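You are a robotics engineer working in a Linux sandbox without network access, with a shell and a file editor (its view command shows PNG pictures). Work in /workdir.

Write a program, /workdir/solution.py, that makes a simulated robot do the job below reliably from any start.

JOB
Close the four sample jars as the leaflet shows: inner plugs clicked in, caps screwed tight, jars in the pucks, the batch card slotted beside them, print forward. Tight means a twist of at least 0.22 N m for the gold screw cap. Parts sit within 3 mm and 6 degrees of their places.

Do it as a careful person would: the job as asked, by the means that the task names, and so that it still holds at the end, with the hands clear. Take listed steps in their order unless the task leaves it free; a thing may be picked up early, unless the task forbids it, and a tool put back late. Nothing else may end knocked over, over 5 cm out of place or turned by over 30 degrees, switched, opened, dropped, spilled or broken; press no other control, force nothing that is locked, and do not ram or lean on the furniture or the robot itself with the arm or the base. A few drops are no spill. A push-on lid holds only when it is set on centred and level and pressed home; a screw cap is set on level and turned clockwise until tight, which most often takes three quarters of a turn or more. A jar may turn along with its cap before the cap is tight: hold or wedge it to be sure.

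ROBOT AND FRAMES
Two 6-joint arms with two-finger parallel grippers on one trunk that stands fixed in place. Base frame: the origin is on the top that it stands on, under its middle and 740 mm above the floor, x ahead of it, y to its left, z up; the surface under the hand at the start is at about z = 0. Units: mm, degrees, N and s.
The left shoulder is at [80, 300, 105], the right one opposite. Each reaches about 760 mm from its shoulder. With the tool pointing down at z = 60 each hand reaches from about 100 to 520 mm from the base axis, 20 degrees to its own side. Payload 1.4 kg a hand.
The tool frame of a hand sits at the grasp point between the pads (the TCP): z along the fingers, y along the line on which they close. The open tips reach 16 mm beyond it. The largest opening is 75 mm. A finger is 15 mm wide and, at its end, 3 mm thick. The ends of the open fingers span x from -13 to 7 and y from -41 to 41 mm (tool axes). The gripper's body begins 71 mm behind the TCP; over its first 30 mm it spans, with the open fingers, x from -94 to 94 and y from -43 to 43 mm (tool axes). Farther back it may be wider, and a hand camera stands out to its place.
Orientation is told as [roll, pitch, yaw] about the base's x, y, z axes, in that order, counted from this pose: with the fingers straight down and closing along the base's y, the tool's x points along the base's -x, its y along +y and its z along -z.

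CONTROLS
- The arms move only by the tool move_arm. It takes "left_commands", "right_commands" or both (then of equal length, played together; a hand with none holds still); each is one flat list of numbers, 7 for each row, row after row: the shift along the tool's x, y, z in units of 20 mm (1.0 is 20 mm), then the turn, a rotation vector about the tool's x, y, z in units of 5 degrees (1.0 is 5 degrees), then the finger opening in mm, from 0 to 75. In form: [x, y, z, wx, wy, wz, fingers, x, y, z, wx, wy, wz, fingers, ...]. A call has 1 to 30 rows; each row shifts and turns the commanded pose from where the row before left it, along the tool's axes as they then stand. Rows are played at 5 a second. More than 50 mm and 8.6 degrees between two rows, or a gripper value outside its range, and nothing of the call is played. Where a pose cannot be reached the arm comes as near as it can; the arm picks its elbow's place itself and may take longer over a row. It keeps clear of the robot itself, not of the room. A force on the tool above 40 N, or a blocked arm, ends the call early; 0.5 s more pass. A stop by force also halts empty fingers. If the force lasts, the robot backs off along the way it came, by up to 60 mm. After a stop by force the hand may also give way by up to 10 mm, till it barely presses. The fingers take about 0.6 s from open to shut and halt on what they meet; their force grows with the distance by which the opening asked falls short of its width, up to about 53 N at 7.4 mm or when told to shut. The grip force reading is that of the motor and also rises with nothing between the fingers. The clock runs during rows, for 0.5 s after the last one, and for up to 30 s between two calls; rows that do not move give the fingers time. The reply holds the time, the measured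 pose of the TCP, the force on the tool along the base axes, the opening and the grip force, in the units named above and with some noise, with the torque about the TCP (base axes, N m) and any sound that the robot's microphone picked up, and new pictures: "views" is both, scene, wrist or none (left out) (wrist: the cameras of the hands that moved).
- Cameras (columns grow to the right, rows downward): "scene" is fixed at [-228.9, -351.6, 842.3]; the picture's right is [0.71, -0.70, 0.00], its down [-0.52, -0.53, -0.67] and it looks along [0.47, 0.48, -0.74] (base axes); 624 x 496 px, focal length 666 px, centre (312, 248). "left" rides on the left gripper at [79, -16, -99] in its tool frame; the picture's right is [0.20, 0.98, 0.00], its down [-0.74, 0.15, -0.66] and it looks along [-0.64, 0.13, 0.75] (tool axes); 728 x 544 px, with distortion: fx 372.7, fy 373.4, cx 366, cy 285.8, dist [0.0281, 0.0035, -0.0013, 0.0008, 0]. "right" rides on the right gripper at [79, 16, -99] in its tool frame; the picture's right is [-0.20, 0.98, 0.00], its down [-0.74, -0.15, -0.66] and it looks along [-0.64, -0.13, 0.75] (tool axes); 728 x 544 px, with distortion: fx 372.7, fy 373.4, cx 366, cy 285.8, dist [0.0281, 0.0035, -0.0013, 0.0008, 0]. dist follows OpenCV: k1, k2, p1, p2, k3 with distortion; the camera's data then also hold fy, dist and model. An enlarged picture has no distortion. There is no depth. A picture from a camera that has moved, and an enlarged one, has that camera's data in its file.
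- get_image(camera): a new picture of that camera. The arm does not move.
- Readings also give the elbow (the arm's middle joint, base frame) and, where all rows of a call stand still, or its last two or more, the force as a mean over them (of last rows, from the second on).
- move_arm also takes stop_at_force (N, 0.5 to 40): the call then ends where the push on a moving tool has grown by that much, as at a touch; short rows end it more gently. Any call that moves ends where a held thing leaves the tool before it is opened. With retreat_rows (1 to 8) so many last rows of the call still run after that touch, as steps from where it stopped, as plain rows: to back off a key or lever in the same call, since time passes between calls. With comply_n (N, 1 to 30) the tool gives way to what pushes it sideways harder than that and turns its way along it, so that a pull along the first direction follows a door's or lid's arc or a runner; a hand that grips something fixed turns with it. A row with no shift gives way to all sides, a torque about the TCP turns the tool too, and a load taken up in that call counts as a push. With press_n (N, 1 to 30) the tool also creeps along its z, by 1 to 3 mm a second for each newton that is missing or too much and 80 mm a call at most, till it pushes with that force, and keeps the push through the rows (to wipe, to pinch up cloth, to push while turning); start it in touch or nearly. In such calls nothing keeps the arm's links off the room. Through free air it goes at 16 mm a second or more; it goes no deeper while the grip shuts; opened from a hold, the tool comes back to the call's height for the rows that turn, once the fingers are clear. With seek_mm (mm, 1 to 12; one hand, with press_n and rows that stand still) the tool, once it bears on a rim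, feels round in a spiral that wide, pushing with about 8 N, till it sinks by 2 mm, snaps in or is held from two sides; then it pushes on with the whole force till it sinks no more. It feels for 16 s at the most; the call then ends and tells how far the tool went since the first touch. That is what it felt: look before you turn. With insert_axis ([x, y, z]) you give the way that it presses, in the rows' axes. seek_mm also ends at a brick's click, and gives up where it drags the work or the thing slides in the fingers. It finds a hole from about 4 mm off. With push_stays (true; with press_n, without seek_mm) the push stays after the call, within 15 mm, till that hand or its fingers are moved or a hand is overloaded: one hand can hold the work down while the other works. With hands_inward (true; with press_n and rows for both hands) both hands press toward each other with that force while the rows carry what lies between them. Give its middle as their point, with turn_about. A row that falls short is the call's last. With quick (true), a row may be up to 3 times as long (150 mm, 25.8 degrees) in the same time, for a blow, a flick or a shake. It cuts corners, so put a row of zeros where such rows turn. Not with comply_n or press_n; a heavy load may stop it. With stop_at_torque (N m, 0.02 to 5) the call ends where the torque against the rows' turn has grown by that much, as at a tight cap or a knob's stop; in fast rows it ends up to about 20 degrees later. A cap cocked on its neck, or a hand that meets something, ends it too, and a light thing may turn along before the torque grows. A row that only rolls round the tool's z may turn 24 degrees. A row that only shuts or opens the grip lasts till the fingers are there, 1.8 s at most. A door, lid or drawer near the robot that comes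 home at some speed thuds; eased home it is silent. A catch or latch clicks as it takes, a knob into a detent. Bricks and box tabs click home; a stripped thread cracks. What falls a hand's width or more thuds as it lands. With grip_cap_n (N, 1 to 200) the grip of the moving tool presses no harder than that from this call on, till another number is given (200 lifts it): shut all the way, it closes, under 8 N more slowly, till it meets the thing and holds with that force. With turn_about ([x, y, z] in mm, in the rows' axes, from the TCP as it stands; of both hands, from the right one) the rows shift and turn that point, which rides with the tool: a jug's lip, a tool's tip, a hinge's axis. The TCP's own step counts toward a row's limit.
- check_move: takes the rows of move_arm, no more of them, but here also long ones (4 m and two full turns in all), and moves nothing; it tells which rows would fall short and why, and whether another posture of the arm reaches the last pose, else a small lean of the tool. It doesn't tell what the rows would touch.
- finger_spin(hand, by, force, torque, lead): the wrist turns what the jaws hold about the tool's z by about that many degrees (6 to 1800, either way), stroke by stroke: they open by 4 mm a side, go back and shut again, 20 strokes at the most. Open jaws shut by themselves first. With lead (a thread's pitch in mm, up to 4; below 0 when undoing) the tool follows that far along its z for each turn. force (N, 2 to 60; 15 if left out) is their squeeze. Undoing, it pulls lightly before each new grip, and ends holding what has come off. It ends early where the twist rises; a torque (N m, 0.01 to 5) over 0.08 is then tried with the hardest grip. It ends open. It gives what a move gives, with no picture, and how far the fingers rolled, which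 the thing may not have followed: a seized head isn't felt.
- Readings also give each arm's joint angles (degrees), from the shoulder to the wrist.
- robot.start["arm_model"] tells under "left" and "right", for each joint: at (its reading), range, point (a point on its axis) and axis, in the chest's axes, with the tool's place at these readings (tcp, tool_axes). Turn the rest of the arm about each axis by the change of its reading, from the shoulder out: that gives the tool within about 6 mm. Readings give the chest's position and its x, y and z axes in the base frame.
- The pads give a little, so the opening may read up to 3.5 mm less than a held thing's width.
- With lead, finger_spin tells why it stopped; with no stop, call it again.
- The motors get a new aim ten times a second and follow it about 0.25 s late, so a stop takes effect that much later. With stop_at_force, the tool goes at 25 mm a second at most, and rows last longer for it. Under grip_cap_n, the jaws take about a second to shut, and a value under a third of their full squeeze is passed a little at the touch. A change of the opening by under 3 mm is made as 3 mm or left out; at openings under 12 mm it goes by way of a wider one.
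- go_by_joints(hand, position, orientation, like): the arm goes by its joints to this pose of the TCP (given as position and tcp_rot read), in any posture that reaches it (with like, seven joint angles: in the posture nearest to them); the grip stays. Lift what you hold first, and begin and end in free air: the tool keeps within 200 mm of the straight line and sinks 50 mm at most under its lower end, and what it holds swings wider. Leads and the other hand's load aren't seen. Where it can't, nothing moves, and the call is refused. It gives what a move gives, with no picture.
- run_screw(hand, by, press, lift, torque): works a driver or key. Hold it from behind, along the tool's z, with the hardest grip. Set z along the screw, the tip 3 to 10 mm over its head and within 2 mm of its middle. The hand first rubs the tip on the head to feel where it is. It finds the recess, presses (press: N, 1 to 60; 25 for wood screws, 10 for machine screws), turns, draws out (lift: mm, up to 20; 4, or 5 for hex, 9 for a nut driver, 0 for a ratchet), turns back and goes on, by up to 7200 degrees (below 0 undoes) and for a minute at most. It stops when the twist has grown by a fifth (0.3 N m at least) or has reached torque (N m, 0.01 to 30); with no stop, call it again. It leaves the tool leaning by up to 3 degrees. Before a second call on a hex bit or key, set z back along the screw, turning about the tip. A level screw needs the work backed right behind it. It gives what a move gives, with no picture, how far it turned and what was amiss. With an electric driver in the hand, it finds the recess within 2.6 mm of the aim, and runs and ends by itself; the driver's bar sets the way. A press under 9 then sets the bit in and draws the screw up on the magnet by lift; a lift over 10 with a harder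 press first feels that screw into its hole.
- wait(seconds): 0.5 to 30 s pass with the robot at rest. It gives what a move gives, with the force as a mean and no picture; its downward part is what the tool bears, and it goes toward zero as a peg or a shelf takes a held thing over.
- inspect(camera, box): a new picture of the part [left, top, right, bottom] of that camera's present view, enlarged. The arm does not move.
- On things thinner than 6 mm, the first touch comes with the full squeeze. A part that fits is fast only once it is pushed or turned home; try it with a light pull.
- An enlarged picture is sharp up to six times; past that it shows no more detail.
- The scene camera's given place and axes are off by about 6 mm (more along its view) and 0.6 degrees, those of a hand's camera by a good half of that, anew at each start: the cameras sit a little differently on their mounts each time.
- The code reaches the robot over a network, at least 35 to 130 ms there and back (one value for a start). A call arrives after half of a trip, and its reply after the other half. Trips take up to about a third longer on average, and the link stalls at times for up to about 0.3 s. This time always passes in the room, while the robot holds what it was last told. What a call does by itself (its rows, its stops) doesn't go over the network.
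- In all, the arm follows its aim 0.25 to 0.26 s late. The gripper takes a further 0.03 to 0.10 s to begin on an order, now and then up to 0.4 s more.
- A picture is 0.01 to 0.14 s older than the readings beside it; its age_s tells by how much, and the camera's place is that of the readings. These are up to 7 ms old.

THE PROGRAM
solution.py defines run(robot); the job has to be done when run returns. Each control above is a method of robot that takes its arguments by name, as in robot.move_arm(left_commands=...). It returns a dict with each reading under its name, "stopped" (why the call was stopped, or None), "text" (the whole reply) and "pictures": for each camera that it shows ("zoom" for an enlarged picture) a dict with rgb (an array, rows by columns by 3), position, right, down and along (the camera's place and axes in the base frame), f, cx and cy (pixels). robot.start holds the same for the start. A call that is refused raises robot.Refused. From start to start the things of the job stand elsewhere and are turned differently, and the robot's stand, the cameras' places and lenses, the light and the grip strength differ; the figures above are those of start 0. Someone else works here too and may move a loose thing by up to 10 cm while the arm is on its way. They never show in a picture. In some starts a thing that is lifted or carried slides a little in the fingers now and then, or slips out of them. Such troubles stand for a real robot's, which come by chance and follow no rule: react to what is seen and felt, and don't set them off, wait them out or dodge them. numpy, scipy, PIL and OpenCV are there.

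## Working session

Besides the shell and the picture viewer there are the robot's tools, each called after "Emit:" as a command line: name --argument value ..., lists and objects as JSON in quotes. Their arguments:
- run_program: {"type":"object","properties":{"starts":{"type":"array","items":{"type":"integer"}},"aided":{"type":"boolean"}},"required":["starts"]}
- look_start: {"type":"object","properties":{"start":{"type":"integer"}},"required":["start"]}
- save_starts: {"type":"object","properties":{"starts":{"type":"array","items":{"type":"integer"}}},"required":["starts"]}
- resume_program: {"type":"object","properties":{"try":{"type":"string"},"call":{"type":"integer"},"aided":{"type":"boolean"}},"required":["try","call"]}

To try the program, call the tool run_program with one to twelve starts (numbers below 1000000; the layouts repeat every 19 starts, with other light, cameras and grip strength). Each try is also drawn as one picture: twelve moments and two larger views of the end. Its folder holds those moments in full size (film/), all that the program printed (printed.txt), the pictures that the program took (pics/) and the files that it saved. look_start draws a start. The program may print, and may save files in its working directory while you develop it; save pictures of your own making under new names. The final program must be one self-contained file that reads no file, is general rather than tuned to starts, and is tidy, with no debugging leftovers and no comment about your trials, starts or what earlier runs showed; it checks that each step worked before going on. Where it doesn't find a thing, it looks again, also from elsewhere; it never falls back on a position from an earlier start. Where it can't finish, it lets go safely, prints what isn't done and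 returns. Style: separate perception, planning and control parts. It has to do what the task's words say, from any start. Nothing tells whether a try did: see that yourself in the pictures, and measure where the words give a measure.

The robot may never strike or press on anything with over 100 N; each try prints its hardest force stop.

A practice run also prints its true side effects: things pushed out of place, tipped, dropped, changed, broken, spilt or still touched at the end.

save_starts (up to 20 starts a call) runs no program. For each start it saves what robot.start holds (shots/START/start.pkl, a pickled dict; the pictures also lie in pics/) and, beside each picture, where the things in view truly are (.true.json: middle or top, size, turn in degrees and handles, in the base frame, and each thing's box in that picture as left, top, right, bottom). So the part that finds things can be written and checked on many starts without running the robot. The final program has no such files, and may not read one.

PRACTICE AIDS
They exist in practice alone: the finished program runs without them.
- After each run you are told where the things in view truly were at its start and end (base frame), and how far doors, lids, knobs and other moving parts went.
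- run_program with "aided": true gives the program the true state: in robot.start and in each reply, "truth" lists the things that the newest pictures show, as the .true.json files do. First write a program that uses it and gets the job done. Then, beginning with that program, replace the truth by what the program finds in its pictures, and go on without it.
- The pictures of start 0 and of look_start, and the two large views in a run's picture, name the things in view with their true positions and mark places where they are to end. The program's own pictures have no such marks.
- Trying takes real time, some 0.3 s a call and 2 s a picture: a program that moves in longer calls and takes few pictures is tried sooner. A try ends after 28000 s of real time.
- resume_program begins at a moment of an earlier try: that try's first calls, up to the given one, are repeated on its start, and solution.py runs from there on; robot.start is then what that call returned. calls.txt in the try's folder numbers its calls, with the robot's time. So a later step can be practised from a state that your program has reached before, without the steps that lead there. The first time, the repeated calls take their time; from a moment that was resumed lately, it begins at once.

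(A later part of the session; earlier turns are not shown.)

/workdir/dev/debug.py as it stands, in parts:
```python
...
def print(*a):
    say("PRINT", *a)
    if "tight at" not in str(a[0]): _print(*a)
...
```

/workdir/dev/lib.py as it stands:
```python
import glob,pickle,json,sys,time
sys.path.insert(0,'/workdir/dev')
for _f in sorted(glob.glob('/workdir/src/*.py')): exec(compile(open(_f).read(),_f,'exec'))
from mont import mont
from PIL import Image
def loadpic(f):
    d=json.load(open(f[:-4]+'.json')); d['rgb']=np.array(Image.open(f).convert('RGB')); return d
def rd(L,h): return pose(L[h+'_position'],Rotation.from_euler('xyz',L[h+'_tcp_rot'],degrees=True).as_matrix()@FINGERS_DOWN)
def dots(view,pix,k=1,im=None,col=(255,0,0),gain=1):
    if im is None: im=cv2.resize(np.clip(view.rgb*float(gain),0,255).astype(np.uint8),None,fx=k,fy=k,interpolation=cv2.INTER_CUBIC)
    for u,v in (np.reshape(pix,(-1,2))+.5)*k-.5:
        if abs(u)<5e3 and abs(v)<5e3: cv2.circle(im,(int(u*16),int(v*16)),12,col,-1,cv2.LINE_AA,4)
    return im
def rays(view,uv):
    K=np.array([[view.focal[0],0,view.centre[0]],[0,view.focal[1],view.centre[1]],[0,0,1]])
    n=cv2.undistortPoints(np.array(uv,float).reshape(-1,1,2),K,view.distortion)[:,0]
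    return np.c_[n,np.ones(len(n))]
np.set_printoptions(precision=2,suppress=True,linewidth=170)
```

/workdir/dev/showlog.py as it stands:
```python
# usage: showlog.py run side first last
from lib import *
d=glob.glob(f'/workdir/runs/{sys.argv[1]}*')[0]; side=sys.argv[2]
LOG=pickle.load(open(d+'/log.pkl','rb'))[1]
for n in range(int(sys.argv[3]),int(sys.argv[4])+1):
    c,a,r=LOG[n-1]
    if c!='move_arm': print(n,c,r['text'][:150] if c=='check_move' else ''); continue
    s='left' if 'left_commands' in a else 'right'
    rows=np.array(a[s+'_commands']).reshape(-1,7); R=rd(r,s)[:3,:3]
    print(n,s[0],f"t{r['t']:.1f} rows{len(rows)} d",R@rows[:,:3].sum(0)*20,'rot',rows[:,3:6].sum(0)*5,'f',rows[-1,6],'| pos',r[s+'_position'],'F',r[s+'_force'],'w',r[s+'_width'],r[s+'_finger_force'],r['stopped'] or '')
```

```bash
cd /workdir; python3 - <<'EOF'
import cv2, numpy as np, glob
fs=sorted(glob.glob('/workdir/runs/054_start211/o*confirm*'))[:2]; print(fs)
ims=[cv2.resize(cv2.imread(f),None,fx=0.8,fy=0.8,interpolation=cv2.INTER_AREA) for f in fs]
cv2.imwrite('/workdir/v/a.png',np.hstack(ims))
EOF
python3 dev/showlog.py 054_start203 right 488 496 2>&1 | cut -c1-220; grep -A22 "lost the plug" runs/054_start205/dev.txt | grep -v strangers | cut -c1-170
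```

```text
['/workdir/runs/054_start211/o0385_confirm.jpg', '/workdir/runs/054_start211/o0392_confirm.jpg']
488 r t671.1 rows1 d [ 0.58 -0.34 -1.59] rot [0.2  0.07 0.29] f 72.0 | pos [214.0, -169.5, 34.6] F [-0.2, -4.0, 15.0] w 72.0 0.0 
489 r t672.5 rows2 d [0. 0. 0.] rot [0. 0. 0.] f 0.0 | pos [213.7, -168.6, 34.4] F [-1.3, -2.9, 16.3] w 54.9 36.5 
490 r t673.6 rows3 d [-0.36 -0.14 22.04] rot [-0.03  0.01 -0.03] f 0.0 | pos [214.9, -171.9, 45.0] F [1.1, 0.1, -1.3] w 54.9 37.0 
491 check_move every row is in reach
492 r t680.1 rows28 d [  9.32 308.17  86.14] rot [-32.56   3.26 -58.96] f 0.0 | pos [425.7, 90.0, 125.5] F [1.5, 1.3, 1.1] w 54.9 37.4 
493 r t680.9 rows1 d [-6.39  5.63  1.2 ] rot [-1.05  0.31 -0.72] f 0.0 | pos [419.6, 93.6, 126.6] F [0.4, -0.3, 0.3] w 54.9 37.3 
494 r t681.6 rows1 d [-3.02  3.7   0.53] rot [-0.48  0.04 -0.54] f 0.0 | pos [416.0, 98.3, 125.9] F [2.1, 1.8, 0.9] w 54.9 36.5 
495 r t682.4 rows1 d [ 9.05 -9.7  -1.63] rot [ 1.54 -0.35  1.27] f 0.0 | pos [423.9, 90.3, 122.5] F [0.1, 0.3, -0.9] w 54.9 36.6 
496 check_move every row is in reach
[292 #181] PRINT the plug of puck 1: the left arm lost the plug
[292 #181]   RECOVER
[331 #207]   likeliest of 6 views for [300.7 251.5  20.8] t157 -> [300.1 251.8  21.9] t157 T[300, 254]z[7.0, 33.0]t157y-126
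[331 #207] searched plug missing 0 [253. 306.  24.]t0 [319. 307.  24.]t0 [255. 239.  24.]t0 [300. 252.  22.]t157 []
[331 #208] PLAN left plug [298.9 252.5  25.1] -> None merit -27.6 lean -24 grip [ 4.   0.  22.5] heading -19 
[360 #215]   grip w 43.0 15.2
[360 #215]   tips at -12.7
[371 #221]   let go tilt 76 low 18.3 at [270.1 140.3] hand tilt 57 [-0.2, -0.1, 0.8]
[380 #227] searched plug missing 0 [253. 306.  24.]t0 [319. 307.  24.]t0 [255. 239.  24.]t0 [252. 155.   3.]t0 []
[380 #228] PLAN left plug [318.7 306.8  20. ] -> [422.5 165.5  66.5] merit 13.4 lean 12 grip [-3.5  0.  20.8] heading 0 
[387 #230]   confirm plug True 0.95/133 R0.79/84 [319.7 306.4  20. ] moved [ 1.  -0.5  0. ] dz 0.2 T[319, 309]z[20.0, 27.0]t0y-89
[389 #232]   confirm plug True 0.95/133 r0.89/32 [319.1 306.4  20. ] moved [-0.5 -0.   0. ] dz 0.0 T[319, 309]z[20.0, 27.0]t0y-89
[394 #235]   grip w 43.2 14.5
[394 #235]   tips at 2.4
```

View /workdir/v/a.png

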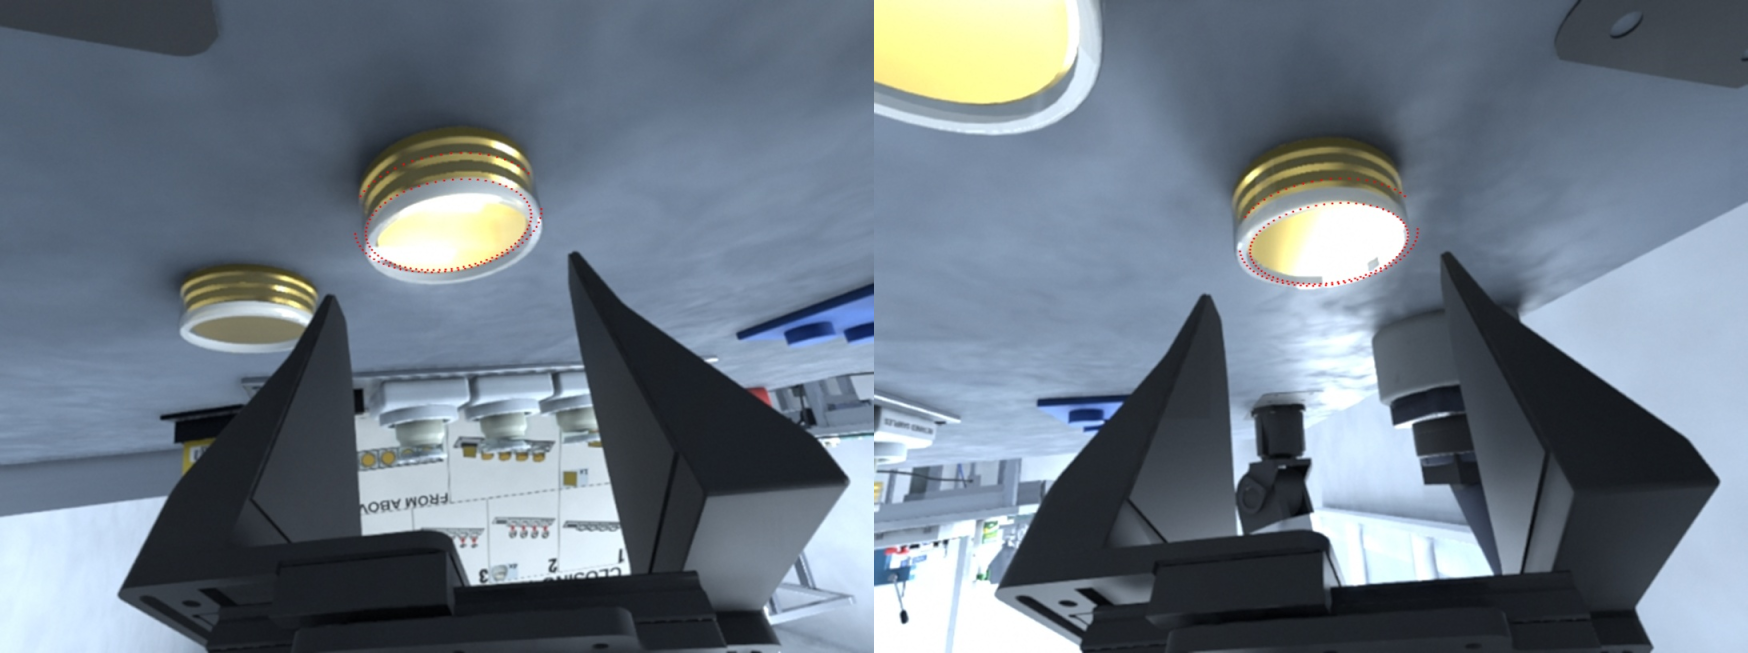

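```bash
cd /workdir; cat build.sh; wc -l src/*.py
```

```text
#!/bin/sh
# usage: sh build.sh [extra files appended for experiments]
cd /workdir && cat src/*.py "$@" > solution.py && python3 -c "import ast;ast.parse(open('solution.py').read())" && wc -l solution.py
   200 src/10_geometry.py
   247 src/20_vision.py
   478 src/30_parts.py
   131 src/40_calibration.py
   165 src/50_scene.py
   336 src/60_planning.py
   191 src/70_arm.py
   354 src/80_hands.py
   256 src/90_job.py
  2358 total
```

```bash
cd /workdir && cat src/70_arm.py
```

```text
# =============================================================================
# Control: one arm
# =============================================================================

class Trouble(Exception):
    """A step did not work out; the message says what was seen or felt."""


class Link:
    """The robot's controls, and the newest readings that came back from them."""

    def __init__(self, robot):
        self.robot, self.latest = robot, robot.start
        self.sounds = []

    def call(self, control, **arguments):
        try:
            reply = getattr(self.robot, control)(**arguments)
        except self.robot.Refused as refusal:
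            raise Trouble(f"{control} was refused: {refusal}") from refusal
        if "left_position" in reply:
            self.latest = reply
        self.sounds += [line for line in reply["text"].splitlines() if line.startswith("heard")]
        return reply

    def heard(self, *sounds):
        """Whether one of these sounds was heard since this was last asked."""
        lines, self.sounds = self.sounds, []
        return any(sound in line for sound in sounds for line in lines)


def rows_through(start, waypoints, opening, stride, swing):
    """Rows of move_arm that lead from one pose through others, in straight lines."""
    rows = []
    for target in waypoints:
        twist = twist_between(start, target)
        count = max(1, math.ceil(np.linalg.norm(twist[:3]) / stride), math.ceil(np.linalg.norm(twist[3:]) / swing))
        for k in range(count):
            shift = turn(twist[3:] * k / count).T @ twist[:3] / count
            rows.append([*(shift / 20.0), *(twist[3:] / count / 5.0), opening])
        start = target
    return rows


@dataclass
class Load:
    """What a hand holds, its pose in the tool's frame, and where it was taken from."""
    kind: Kind
    in_tool: np.ndarray
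    origin: np.ndarray


class Arm:
    """Moves one hand to true poses, and takes its camera's pictures."""

    MOST_ROWS = 30
    MOST_NUDGE = 14.0
    STIFFNESS = np.array([80.0, 80.0, 80.0, 10.0, 10.0, 10.0])      # N m per radian

    def __init__(self, link, side):
        self.link, self.side = link, side
        self.kinematics = Kinematics(link.latest, side)
        self.calibration = Calibration(self.kinematics)
        self.foot = self.kinematics.base
        self.aim = self.reading
        self.opening = WIDEST
        self.load = None
        self.lost = None        # the kind of part that has just slipped out
        self.parked = False
        self.tool_in_camera = inverse(View(link.latest["pictures"][side]).told_pose) @ self.reading

    # ---- readings

    def value(self, name):
        return self.link.latest[f"{self.side}_{name}"]

    @property
    def reading(self):
        angles = Rotation.from_euler("xyz", self.value("tcp_rot"), degrees=True)
        return pose(self.value("position"), angles.as_matrix() @ FINGERS_DOWN)

    @property
    def tool(self):
        return self.calibration.true_pose(self.reading)

    @property
    def width(self):
        return self.value("width")

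    @property
    def held(self):
        """The pose of the part in the fingers."""
        return self.tool @ self.load.in_tool

    def stands_proud_of(self, place):
        """Whether the part in the fingers is not yet down at a place."""
        return self.held[2, 3] > place[2, 3] + self.load.kind.proud

    def twist_about(self, point):
        """The torque that resists a clockwise turn about the upright through a point (N m)."""
        lever = (self.tool[:3, 3] - point) / 1000.0
        return (self.value("ft_torque") + np.cross(lever, self.value("force")))[2]

    # ---- what the arm can do

    def margin(self, tool):
        """Degrees that the joints keep from their limits with the hand at a true pose."""
        return self.calibration.posture_for(tool)[1]

    def could_follow(self, tools):
        """Ask the robot whether the hand can pass through these poses without meeting the robot itself."""
        tools = tools[::-math.ceil(len(tools) / 20)][:0:-1] + tools[-3:]
        rows = rows_through(self.aim, [self.calibration.reading_for(tool) for tool in tools], self.opening, 1e3, 180.0)
        return "fall short" not in self._send("check_move", rows)["text"]

    def loaded(self, reading, force, torque=(0, 0, 0)):
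        """The command under which the soft joints, held at a reading, exert a force and torque."""
        angles = self.kinematics.solve(reading)[0]
        tool, points, axes = self.kinematics.chain(angles)
        moments = ((np.cross(tool[:3, 3] - points, force) / 1000.0 + torque) * axes).sum(1)
        return self.kinematics.chain(angles + np.degrees(moments / self.STIFFNESS))[0]

    # ---- moves

    def _send(self, control, rows, **options):
        return self.link.call(control, **{f"{self.side}_commands": [float(n) for row in rows for n in row]}, **options)

    def _play(self, waypoints, stride=40.0, rest=0, **options):
        """Command the readings to pass through these poses; raises Trouble if they do not get through."""
        rows = rows_through(self.aim, waypoints, self.opening, stride, 8.0) + [[0] * 6 + [self.opening]] * rest
        for first in range(0, len(rows), self.MOST_ROWS):
            reply = self._send("move_arm", rows[first:first + self.MOST_ROWS], **options)
            self.calibration.moved_to(self.reading)
            stopped = reply["stopped"] or ("could not reach a pose" if "as far as the arm can" in reply["text"] else "")
            if self.load and ("left the tool" in stopped or self.width < self.load.kind.grip_width / 4):
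                self.lost, self.load = self.load.kind, None
                stopped = f"lost the {self.lost.name}"
            if stopped:
                self.aim = self.reading
                raise Trouble(f"the {self.side} arm {stopped}")
        self.aim = waypoints[-1] if waypoints else self.aim

    def move(self, *tools, **options):
        """Straight lines through true poses."""
        self._play([self.calibration.reading_for(tool) for tool in tools], **options)

    def push(self, tools, force, **options):
        """Pass through true poses while exerting a force."""
        self._play([self.loaded(self.calibration.reading_for(tool), force) for tool in tools], **options)

    def settle(self, tool, within=0.9, shaking=False):
        """In free air, nudge the aim until friction leaves the hand at a true pose, and go on from there.

        A move of the fingers shakes the joints loose; with `shaking`, that is allowed for.
        """
        target, first_aim = self.calibration.reading_for(tool), self.aim
        for change in (-4.0, 4.0) * 3:
            if shaking:
                self.set_fingers(self.opening + change)
            if max(distance_and_angle(self.reading, target)) < within:
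                break
            nudged = self.aim @ twist_pose(0.55 * twist_between(self.reading, target))
            if distance_and_angle(first_aim, nudged)[0] > self.MOST_NUDGE:
                self._play([first_aim])
                self.aim = self.reading
                raise Trouble(f"something is in the way of the {self.side} hand")
            self._play([nudged])
        self.aim = target

    def set_fingers(self, opening, force=None):
        self.opening = opening
        self._play([], rest=2, **({"grip_cap_n": force} if force else {}))

    # ---- the hand's camera

    def look(self):
        picture = self.link.call("get_image", camera=self.side)["pictures"][self.side]
        return HandView(picture, self.calibration, self.reading, self.tool_in_camera, self.width)

    def find_fingers(self, view):
        """Learn from a picture of the open fingers how the camera sits on the hand."""
        outline = fingers_outline(self.width)
        fitter = EdgeFitter(view, lambda eye: outline)
        firsts = [fitter.search(self.tool_in_camera, (span, span, span), span / 10) for span in (5.0, 10.0, 20.0)]
        fits = [fitter.refine(self.tool_in_camera, spread(5, 5, 5, 0.3, 0.3, 0.3), first) for first in firsts]
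        fit = max(fits, key=lambda each: each.count)
        if fit.good(0.6, 60):
            self.tool_in_camera = fit.in_camera
        return fit.good(0.6, 60)
```

```bash
cd /workdir && cat src/80_hands.py
```

```text
# =============================================================================
# Control: looking for things, picking them up and setting them down
# =============================================================================

class Hands:
    """The two arms, of which one works while the other is parked."""

    LOOK_HEIGHT = 75.0      # over a grip, for a first look at what is to be gripped

    def __init__(self, robot):
        self.link = Link(robot)
        self.arms = [Arm(self.link, side) for side in ("left", "right")]
        self.scene = Scene()
        self.tried = []         # transfers that were begun, so that a second try is made differently
        self.vain_searches = []

    def nearest(self, place):
        return min(self.arms, key=lambda arm: gap(place[:3, 3], arm.foot))

    def holding(self, kind):
        return next((arm for arm in self.arms if arm.load and arm.load.kind is kind), None)

    # ---- free moves

    def park(self, arm):
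        if not arm.parked:
            arm.move(*route(arm, self.scene, lookout_pose(arm, RESTING)))
            arm.parked = True

    def make_way_for(self, arm):
        for other in self.arms:
            if other is not arm:
                self.park(other)

    def can_go(self, arm, goal, *then):
        """Whether the robot lets the hand travel to a goal, and on through some poses."""
        self.make_way_for(arm)
        return arm.could_follow(route(arm, self.scene, goal) + list(then))

    def travel(self, arm, tool):
        self.make_way_for(arm)
        arm.parked = False
        arm.move(*route(arm, self.scene, tool), rest=1)
        if distance_and_angle(arm.tool, tool)[0] > 6.0:
            arm.settle(tool, within=3.0)

    def rise(self, arm, height, axis=None):
        """Straight up; where reach needs it the hand leans, about an axis if one is given."""
        heights = np.linspace(0.0, height, 4)[1:]
        arm.move(*(leaned_into_reach(arm, raised(arm.tool, z), axis)[0] for z in heights), stride=16.0, rest=1)

    # ---- looking

    def look(self, arm):
        """A picture by which the arm's calibration has been corrected, where it shows the rack."""
        view = arm.look()
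        self.scene.locate(view)
        return view

    def views_of(self, place, standoff, leans=(0.0,)):
        """Pictures of a place from one side after another, taken by the nearer hand."""
        arm = self.nearest(place)
        for lean, further in itertools.product(leans, (0.0, 55.0, -55.0)):
            tool = viewpoint(arm, place[:3, 3], standoff, further, lean)
            if tool is not None and self.can_go(arm, eased(arm, tool)):
                arm.opening = WIDEST
                self.travel(arm, eased(arm, tool))
                yield self.look(arm)

    def calibrate(self):
        """Each hand finds its own fingers and then the rack."""
        for arm in self.arms:
            fingers_found = arm.find_fingers(View(self.link.robot.start["pictures"][arm.side]))
            for tool in rack_viewpoints(arm, self.scene):
                self.travel(arm, tool)
                fingers_found = fingers_found or arm.find_fingers(arm.look())
                if fingers_found and self.scene.acquire(arm.look()):
                    break
            else:
                raise Trouble(f"the {arm.side} hand's camera did not find the {'rack' if fingers_found else 'fingers'}")

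    def views_of_table(self):
        """Pictures of the whole table, from one place after another."""
        for aside, arm, lookout in itertools.product((0.0, 17.0), self.arms, LOOKOUTS):
            tool = lookout_pose(arm, lookout, aside)
            if self.can_go(arm, tool):
                arm.opening = WIDEST
                self.travel(arm, tool)
                yield self.look(arm)

    def survey(self):
        """Look over the table until all parts have been seen."""
        for view in self.views_of_table():
            self.scene.take_in(view)
            if all(self.scene.unaccounted(kind) <= 0 for kind in KINDS):
                return

    def search(self, kind, views):
        """Go through pictures until no part of a kind is missing; one that lies oddly is looked at closely."""
        for view in views:
            for thing in distinct(self.scene.strangers(view, kind))[:self.scene.unaccounted(kind) + 1]:
                if not thing.stands:
                    thing = self.scene.likeliest(list(self.views_of(thing.pose, 120.0, (6.0, 34.0))), thing)
                if thing is not None:
                    self.scene.add(thing)
                if self.scene.unaccounted(kind) <= 0:
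                    return

    def look_for(self, kind, place, *first_views):
        """Search round a place for a part that is missing."""
        if self.scene.unaccounted(kind) > 0:
            self.search(kind, itertools.chain(first_views, self.views_of(place, 170.0, (0.0, 24.0))))

    def find(self, kind):
        """Search the whole table for missing parts, and make sure that a loose one is known."""
        patience = 1 if self.scene.of_kind(kind) else 3
        if self.scene.unaccounted(kind) > 0 and self.vain_searches.count(kind) < patience:
            self.search(kind, self.views_of_table())
            self.vain_searches += [kind] * (self.scene.unaccounted(kind) > 0)
        if not self.scene.of_kind(kind):
            raise Trouble(f"no loose {kind.name} is to be seen")

    def sight(self, arm, thing, may_be_hidden=False):
        """Measure a thing under the hand; if it has been moved, look for it and raise Trouble."""
        view = self.look(arm)
        if not self.scene.confirm(view, thing, may_be_hidden):
            self.scene.take_away(thing)
            self.look_for(thing.kind, thing.pose, view)
            raise Trouble(f"a {thing.kind.name} was no longer where it had been seen")

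    # ---- picking up

    def can_pick(self, transfer):
        """Whether the robot lets the hand get to a grip, and a little past it."""
        arm, stance = transfer.arm, transfer.stance
        over, down = eased(arm, stance.tool(self.LOOK_HEIGHT)), leaned_into_reach(arm, stance.tool())[0]
        return self.can_go(arm, over, down, shifted(down, -3.0 * direction(bearing(down[:3, 3] - arm.foot))))

    def lower_round(self, arm, tools, exactly=False):
        """Lower the open fingers round something, and check that they got down."""
        arm.move(*tools, stride=8.0)
        if arm.tool[2, 3] < tools[-1][2, 3] + 8.0:
            arm.settle(tools[-1], shaking=exactly)
        self.check_got_down(arm, tools[-1])

    @staticmethod
    def check_got_down(arm, tool):
        if arm.tool[2, 3] > tool[2, 3] + 3.5:
            raise Trouble("the fingers met something on their way down")

    def shut_on(self, arm, kind, force, narrower=4.5):
        """Shut the fingers, and check that they stop at the width of a kind of part."""
        arm.set_fingers(0.0, force)
        width = arm.width
        if not max(kind.grip_width / 4, kind.grip_width - narrower) < width < kind.grip_width + 1.5:
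            arm.set_fingers(kind.grip_opening)
            raise Trouble(f"the fingers shut to {width:.1f} mm, which is no {kind.name}")

    def take(self, arm, thing, part):
        self.shut_on(arm, thing.kind, thing.kind.grip_force, 4.5 if thing.stands else 13.0)
        arm.load = Load(thing.kind, inverse(arm.tool) @ part, thing.pose)
        self.scene.take_away(thing)

    def pick_round(self, transfer):
        arm, thing, stance = transfer.arm, transfer.thing, transfer.stance
        hover, arm.opening = finger_hover(thing.kind), thing.kind.grip_opening
        self.travel(arm, eased(arm, stance.tool(self.LOOK_HEIGHT)))
        self.sight(arm, thing)
        stance.part[:3, 3] = thing.position
        arm.move(stance.tool(hover + 10.0), stance.tool(hover), stride=20.0)
        self.sight(arm, thing, may_be_hidden=True)
        stance.part[:3, 3] = thing.position
        arm.settle(stance.tool(hover), within=1.8)
        self.lower_round(arm, [stance.tool()], exactly=thing.kind is PLUG)
        self.take(arm, thing, stance.part)
        arm.move(stance.tool(hover), stride=10.0)

    def pick_fallen(self, transfer):
        arm, thing, stance = transfer.arm, transfer.thing, transfer.stance
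        arm.opening = thing.kind.grip_opening
        hover = apply(thing.pose, rim_points(thing.kind))[:, 2].max() - stance.part[2, 3] - thing.kind.tips_at + HOVER
        self.travel(arm, stance.tool(hover + 10.0))
        view, was_at = self.look(arm), thing.middle
        if fit := self.scene.measure_fallen(view, thing):
            thing.pose = view.pose @ fit.in_camera
            stance.part[:3, 3] += thing.middle - was_at
        arm.move(stance.tool(hover), stride=20.0)
        arm.settle(stance.tool(hover))
        try:
            arm.move(stance.tool(-1.0), stride=6.0, rest=1)
            self.check_got_down(arm, stance.tool(2.0))
            self.take(arm, thing, thing.pose)
        except Trouble:
            self.scene.things.remove(thing)
            arm.lost = thing.kind
            raise
        arm.move(stance.tool(hover), stride=8.0)

    def pick_card(self, transfer):
        arm, card, stance = transfer.arm, transfer.thing, transfer.stance
        arm.opening = CARD.grip_opening
        self.travel(arm, eased(arm, stance.tool(self.LOOK_HEIGHT)))
        self.sight(arm, card)
        stance.part = card.pose
        self.travel(arm, *card_path(arm, stance, [CARD_HOVER]))
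        self.sight(arm, card)
        stance.part = card.pose
        arm.settle(*card_path(arm, stance, [CARD_HOVER]), within=1.8)
        self.lower_round(arm, card_path(arm, stance, [40.0, 25.0, 12.0, 0.0]))
        self.take(arm, card, card.pose)
        arm.load.in_tool = between_pads(arm.load.in_tool)
        arm.move(*card_path(arm, stance, [6.0, 12.0, 20.0, 32.0]), stride=5.0)

    # ---- carrying and setting down

    def watch_load(self, arm):
        """Measure how the held part sits in the fingers, and the arm against the rack."""
        load, view = arm.load, arm.look()
        fit = view.measure_held(load.kind.full_outline, load.in_tool, load.kind.slides_by)
        if fit.good(0.5, 25):
            load.in_tool = view.in_tool(fit)
        self.scene.locate(view, [Thing(load.kind, view.tool @ load.in_tool, 1.0)])

    def hold_over(self, arm, place, height):
        """Bring the held part over a place, looking until the aim holds; returns the stance there."""
        def aim():
            stance = Stance(0.0, place, inverse(arm.load.in_tool))
            return card_path(arm, stance, [height], True)[0] if arm.load.kind is CARD else stance.tool(height)
        self.travel(arm, leaned_into_reach(arm, raised(aim(), 12.0))[0])
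        self.watch_load(arm)
        for _ in range(4):
            aimed = arm.calibration.reading_for(aim())
            arm.move(aim(), stride=15.0, rest=1)
            self.watch_load(arm)
            if max(distance_and_angle(aimed, arm.calibration.reading_for(aim()))) < 1.5:
                break
        return Stance(0.0, place, inverse(arm.load.in_tool))

    def lower_into(self, arm, place, over, *way_in):
        """Lower the held part from just over a place; tells whether it got there."""
        kind = arm.load.kind
        arm.move(over, stride=10.0)
        arm.settle(over)
        arm.move(*way_in, stride=4.0, rest=1)
        if kind is not PLUG and arm.stands_proud_of(place):
            self.wiggle_down(arm, place, way_in[-1])
        return not arm.stands_proud_of(place) and gap(arm.held[:3, 3], place[:3, 3]) < kind.play

    def wiggle_down(self, arm, place, tool):
        """Bear down on what has caught on a rim, and push it a little way to one side after another."""
        across, along = place[:3, 0], place[:3, 1]
        for side, force in itertools.product((-across, across, -along, along), (1.2, 2.2, 3.2)):
            if arm.stands_proud_of(place) and (arm.held[:3, 3] - place[:3, 3]) @ side < 2.5:
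                arm.push([raised(tool, arm.tool[2, 3] - tool[2, 3] - 2.0)], force * side - 3.0 * UP, stride=6.0)
        arm.move(tool, stride=4.0, rest=1)

    def set_down_round(self, arm, place):
        """Set the held round part down at a place, still gripping it; returns the stance there."""
        kind, grip = arm.load.kind, inverse(arm.load.in_tool)
        in_rack = self.scene.on_rack(place[:3, 3])
        entry, lowest, stroke = (kind.entry, kind.lowered_to, kind.first_turn) if in_rack else (4.0, -2.0, 0.0)
        stances = stances_at(arm, self.scene, place, grip, kind.grip_opening, entry + HOVER, stroke, least_margin=1.0)
        stance = next((each for each in stances if self.can_go(arm, each.tool(entry + HOVER), each.tool())), None)
        if stance is None:
            raise Trouble(f"the {arm.side} hand cannot set the {kind.name} down as it holds it")
        for _ in range(3):
            stance = self.hold_over(arm, stance.part, entry + HOVER)
            if self.lower_into(arm, place, stance.tool(entry + 3.5), stance.tool(lowest)):
                return stance
            arm.move(stance.tool(entry + HOVER), stride=10.0)
        raise Trouble(f"the {kind.name} did not go down into its place")

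    def insert_card(self, arm, slot):
        for _ in range(3):
            stance = self.hold_over(arm, slot, CARD.entry + HOVER)
            way_in = card_path(arm, stance, [CARD.entry + 3.5, 10.0, 5.0, CARD.lowered_to], True)
            if self.lower_into(arm, slot, *way_in):
                return
            arm.move(raised(arm.tool, CARD.entry + HOVER + slot[2, 3] - arm.held[2, 3]), stride=6.0)
        raise Trouble("the card did not go into the slot")

    def let_go(self, arm):
        """Ease the grip, open the fingers and lift them clear of what they held."""
        kind, arm.load = arm.load.kind, None
        arm.set_fingers(arm.width + 3.5)
        arm.set_fingers(16.0 if kind is CARD else kind.grip_opening)
        self.rise(arm, max(45.0, finger_hover(kind) + 10.0), np.cross(arm.tool[:3, 1], UP) if kind is CARD else None)

    def put_on_table(self, arm, spot):
        stance = self.set_down_round(arm, spot)
        self.scene.things.append(Thing(arm.load.kind, stance.part, 0.5))
        self.let_go(arm)

    def put_card_back(self, arm):
        stand = arm.load.origin
        self.insert_card(arm, stand)
        self.scene.things.append(Thing(CARD, stand, 0.5))
        self.let_go(arm)

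    def put_aside(self, arm):
        """Free a hand: its part goes onto the bare table, turned toward upright as far as the grip allows."""
        kind = arm.load.kind
        for stance in stances_for_putting_down(arm, self.scene):
            over, low = leaned_into_reach(arm, stance.tool(45.0))[0], stance.tool(2 * HOVER)
            if self.can_go(arm, over, stance.tool()):
                self.travel(arm, over)
                with contextlib.suppress(Trouble):
                    arm.move(low, stride=10.0, rest=1)
                    if arm.tool[2, 3] < low[2, 3] + 6.0:
                        arm.settle(low, within=1.8)
                        arm.move(stance.tool(-1.0), stride=4.0, rest=1)
                if arm.load:
                    self.let_go(arm)
                    self.look_for(kind, stance.part)
                return
        raise Trouble(f"there is no room to put the {kind.name} down")

    def fetch(self, kind, place):
        """Pick up a thing of a kind with a hand that can take it to a place; returns that arm."""
        for _ in range(6):
            if self.holding(kind):
                return self.holding(kind)
            self.find(kind)
            transfers = (card_transfers if kind is CARD else round_transfers)(self.arms, self.scene, kind, place)
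            untried = (each for each in transfers if not any(map(each.is_like, self.tried)))
            transfer = next(filter(self.can_pick, untried), None)
            if transfer is None:
                self.scene.things, self.tried = [thing for thing in self.scene.things if thing.kind is not kind], []
                raise Trouble(f"no hand gets at a {kind.name}")
            self.tried.append(transfer)
            if transfer.place is None:
                self.pick_fallen(transfer)
                self.put_aside(transfer.arm)
            else:
                (self.pick_card if kind is CARD else self.pick_round)(transfer)
                if transfer.place is not place:
                    self.put_on_table(transfer.arm, transfer.place)
        raise Trouble(f"no hand gets a {kind.name} to its place")

    # ---- after trouble

    def recover(self):
        """Put down what a hand still holds, lift the hands clear, and look for what they have lost."""
        for arm in self.arms:
            if arm.load and arm.load.kind is not CARD:
                self.put_aside(arm)
            elif not arm.load and not arm.parked:
                arm.set_fingers(max(arm.opening, min(WIDEST, arm.width + 12.0)))
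                self.rise(arm, max(10.0, TRAVEL_HEIGHT - arm.tool[2, 3]))
            if arm.lost:
                kind, arm.lost = arm.lost, None
                self.look_for(kind, levelled(arm.tool, 0.0))
```

```bash
cd /workdir && cat src/90_job.py
```

```text
# =============================================================================
# The job, in the leaflet's order
# =============================================================================

TIGHT = 0.22                # N m
SLANT = 30.0                # degrees by which a push from the upright wedges a jar in its puck


class Job:
    """Jars into the pucks, plugs, caps, card. Each step checks its result and may be tried again."""

    TRIES = 6
    PLUG_FORCES = (34, 38)
    RUNNING_FORCES = (14, 14, 14)
    TIGHTENING_FORCES = (36, 36, 38, 38, 38)

    def __init__(self, robot):
        self.hands = Hands(robot)
        self.scene, self.link = self.hands.scene, self.hands.link
        self.clicked = set()    # the pucks whose plugs were heard to click in
        self.undone = []

    def do(self):
        self.hands.calibrate()
        self.hands.survey()
        pucks = range(len(PUCKS))
        for what, step in (("jar", self.set_jar), ("plug", self.fit_plug), ("cap", self.screw_cap)):
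            pucks = [index for index in pucks if self.attempt(f"the {what} of puck {index + 1}", step, index)]
        self.attempt("the batch card", self.slot_card)

    def attempt(self, what, step, *arguments):
        for _ in range(self.TRIES):
            try:
                step(*arguments)
                return True
            except Trouble as trouble:
                reason = trouble
                print(f"{what}: {reason}")
            with contextlib.suppress(Trouble):
                self.hands.recover()
        self.undone.append(f"{what} ({reason})")
        return False

    def finish(self):
        """Leave the hands empty and clear, and tell what is not done."""
        for arm in self.hands.arms:
            with contextlib.suppress(Trouble):
                if arm.load and arm.load.kind is CARD:
                    self.hands.put_card_back(arm)
            with contextlib.suppress(Trouble):
                if arm.load:
                    self.hands.put_aside(arm)
            with contextlib.suppress(Trouble):
                self.hands.park(arm)
        for what in self.undone:
            print(f"Not done: {what}")

    # ---- checking a place in the rack

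    def find_at_seat(self, arm, kind, index):
        """The pose of the part at a place in the rack; if it looks amiss, it is looked at from other sides."""
        views = itertools.chain([self.hands.look(arm)], self.hands.views_of(self.scene.seat(kind, index), 130.0))
        amiss = []
        for view in views:
            part = self.scene.measure_seated(view, kind, index)
            if part is not None and self.scene.lies_well(part, kind, index):
                return part
            amiss += [] if part is None else [part]
            if len(amiss) == (1 if kind is PLUG else 2):
                break
        if not amiss:
            self.scene.seated.remove((kind, index))
            self.hands.look_for(kind, levelled(self.scene.seat(kind, index), 0.0))
            raise Trouble(f"the {kind.name} is not to be seen at its place")
        return amiss[-1]

    def check_seated(self, arm, kind, index):
        """A part that does not lie well counts as loose again, and is the next to be picked up."""
        part = self.find_at_seat(arm, kind, index)
        if not self.scene.lies_well(part, kind, index):
            self.scene.seated.remove((kind, index))
            self.scene.things.append(Thing(kind, part, 1.0))
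            raise Trouble(f"the {kind.name} does not lie well at its place")

    def stand_over(self, kind, index, grips, strokes=(0.0,), least_margin=LEAST_MARGIN):
        """Bring the nearer hand over a part in the rack; returns the arm, its stance and the stroke it has room for."""
        seat = self.scene.seat(kind, index)
        arm, opening = self.hands.nearest(seat), kind.grip_opening
        for stroke, grip in itertools.product(strokes, grips):
            for stance in stances_at(arm, self.scene, seat, grip, opening, finger_hover(kind), stroke, least_margin):
                arm.opening = opening
                self.hands.travel(arm, leaned_into_reach(arm, stance.tool(45.0))[0])
                return arm, stance, stroke
        raise Trouble(f"no hand gets at the {kind.name}")

    # ---- jars

    def set_jar(self, index):
        seat = self.scene.seat(JAR, index)
        arm = self.hands.nearest(seat)
        if (JAR, index) not in self.scene.seated:
            arm = self.hands.fetch(JAR, seat)
            self.hands.set_down_round(arm, seat)
            self.scene.seated.append((JAR, index))
            self.hands.let_go(arm)
        self.check_seated(arm, JAR, index)

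    # ---- plugs

    def fit_plug(self, index):
        if (PLUG, index) not in self.scene.seated:
            seat = self.scene.seat(PLUG, index)
            arm = self.hands.fetch(PLUG, seat)
            self.link.heard()
            self.hands.set_down_round(arm, seat)
            self.scene.seated.append((PLUG, index))
            self.hands.let_go(arm)
        grips = [fingertip_on(PLUG_HEIGHT * UP, hand_rotation(0.0, lean)) for lean in (12, 19, 26, 33)]
        for _ in range(4):
            arm, stance, _ = self.stand_over(PLUG, index, grips, least_margin=3 * LEAST_MARGIN)
            plug = self.find_at_seat(arm, PLUG, index)
            if self.scene.lies_well(plug, PLUG, index):
                return self.press_plug(arm, stance, index)
            self.straighten_plug(arm, stance, plug)
        raise Trouble("the plug does not lie level in the jar's mouth")

    def fingertip_over(self, arm, stance, point):
        """Shut the fingers and hold their tip just over a point; returns the pose in which it touches."""
        touching = fingertip_on(point, stance.tool()[:3, :3])
        if distance_and_angle(arm.tool, touching)[1] > 10.0:
            self.hands.travel(arm, leaned_into_reach(arm, raised(touching, 40.0))[0])
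        arm.set_fingers(0.0, 10.0)
        arm.move(raised(touching, HOVER + 3.0), stride=15.0)
        arm.settle(raised(touching, HOVER + 3.0), within=1.3)
        return touching

    def straighten_plug(self, arm, stance, plug):
        """Press the raised side of a crooked plug down on the jar's rim, and draw the plug into the mouth."""
        offset = (plug[:3, 3] - stance.part[:3, 3]) * [1, 1, 0]
        raised_side = direction(bearing(offset - 17.0 * plug[:3, 2]))
        point = stance.part[:3, 3] + offset + 15.0 * raised_side + (PLUG.entry + PLUG_HEIGHT) * UP
        flat = self.fingertip_over(arm, stance, point)
        centred = shifted(flat, -offset - 1.5 * raised_side - 3.5 * UP)
        arm.push([flat], -2.0 * UP, stride=3.0, rest=1)
        arm.push([centred], -2.0 * UP - 1.5 * raised_side, stride=1.5, rest=1)
        arm.move(raised(centred, 3 * HOVER), stride=6.0)

    def press_plug(self, arm, stance, index):
        """Press firmly on the plug's middle with the shut fingers, and harder if it does not click in."""
        touching = self.fingertip_over(arm, stance, apply(stance.part, PLUG_HEIGHT * UP))
        arm.move(touching, stride=4.0, rest=1)
        for force in self.PLUG_FORCES:
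            try:
                arm.push([touching], -force * UP, stride=5.0, rest=1)
            finally:
                if self.link.heard("snap", "click"):
                    self.clicked.add(index)
            if index in self.clicked:
                break
        arm.move(touching, raised(touching, 2 * HOVER), stride=12.0)
        if index not in self.clicked:
            raise Trouble("the plug did not click in")

    # ---- caps

    def screw_cap(self, index):
        if (CAP, index) not in self.scene.seated:
            seat = self.scene.seat(CAP, index)
            arm = self.hands.fetch(CAP, seat)
            stance = self.hands.set_down_round(arm, seat)
            self.scene.seated.append((CAP, index))
            self.turn_cap(arm, stance, CAP.first_turn, -7.0 * UP)
            self.hands.let_go(arm)
        self.tighten_cap(index)

    def turn_cap(self, arm, stance, stroke, force):
        """One clockwise stroke under a push."""
        arm.push([stance.tool()], force, stride=8.0)
        arm.push([stance.tool(0.0, angle) for angle in np.linspace(0.0, stroke, math.ceil(stroke / 6.0))[1:]], force)
        arm.move(stance.tool(0.0, stroke), stride=12.0)

    def feel_twist(self, arm, stance, angles, force, enough=math.inf):
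        """Turn clockwise step by step under a push; returns the mean twist felt over the last steps."""
        twists, last = [], angles[0]
        arm.push([stance.tool(0.0, last)], force, stride=8.0)
        for angle in angles[1:]:
            arm.push([stance.tool(0.0, (last + angle) / 2), stance.tool(0.0, angle)], force)
            twists.append(arm.twist_about(stance.part[:3, 3]))
            last = angle
            if len(twists) > 5 and np.mean(twists[-5:]) > enough:
                break
        arm.move(stance.tool(0.0, last), stride=12.0)
        return np.mean(twists[-5:])

    def regrip(self, arm, stance):
        """Take the open fingers back to the beginning of a stroke, and shut them on the cap."""
        arm.set_fingers(CAP.grip_opening)
        turned = wrapped(bearing(stance.tool()[:3, 1]) - bearing(arm.tool[:3, 1]))
        arm.move(*(stance.tool(0.0, angle) for angle in np.linspace(turned, 0.0, 2 + int(abs(turned) / 7.5))[1:]))
        arm.settle(stance.tool(), within=1.3)
        self.hands.shut_on(arm, CAP, 200.0)

    def tighten_cap(self, index):
        """Screw the cap down, stroke by stroke; a slanting push holds the jar against the wall of its puck."""
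        grips = [grip_in_part(CAP, lean) for lean in (30, 24)]
        arm, stance, stroke = self.stand_over(CAP, index, grips, (104.0, 80.0, 56.0))
        self.check_seated(arm, CAP, index)
        outward = direction(bearing(stance.part[:3, 3] - arm.foot))
        slanting = math.sin(math.radians(SLANT)) * outward - math.cos(math.radians(SLANT)) * UP
        angles, hover = np.arange(0.0, stroke + 1.0, 8.0), finger_hover(CAP)
        self.hands.travel(arm, stance.tool(hover))
        arm.settle(stance.tool(hover), within=1.8)
        self.hands.lower_round(arm, [stance.tool()])
        friction, twist = self.feel_twist(arm, stance, angles[:8], 0.0 * UP), 0.0
        self.link.heard()
        for force in self.RUNNING_FORCES:
            self.regrip(arm, stance)
            self.turn_cap(arm, stance, stroke, force * slanting)
        for force in self.TIGHTENING_FORCES:
            if twist < TIGHT + 0.07:
                self.regrip(arm, stance)
                felt = self.feel_twist(arm, stance, angles, force * slanting, friction + TIGHT + 0.07)
                twist = max(twist, felt - friction)
        arm.set_fingers(CAP.grip_opening)
        self.hands.rise(arm, 45.0)
        self.check_seated(arm, CAP, index)
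        if self.link.heard("crack"):
            self.undone.append(f"the thread of cap {index + 1}, which cracked")
        elif twist < TIGHT + 0.02:
            raise Trouble(f"the cap took a twist of only {twist:.2f} N m")
        print(f"cap {index + 1} is tight at {twist:.2f} N m")

    # ---- the card

    def slot_card(self):
        slot = self.scene.seat(CARD, 0)
        arm = self.hands.nearest(slot)
        if (CARD, 0) not in self.scene.seated:
            arm = self.hands.fetch(CARD, slot)
            self.hands.insert_card(arm, slot)
            self.scene.seated.append((CARD, 0))
            self.hands.let_go(arm)
        arm.opening = WIDEST
        self.hands.travel(arm, viewpoint(arm, slot[:3, 3] + 40.0 * UP, 110.0, least_lean=15.0))
        self.check_seated(arm, CARD, 0)


def run(robot):
    job = Job(robot)
    try:
        job.do()
    except Trouble as trouble:
        job.undone.append(f"the job ({trouble})")
    job.finish()
```

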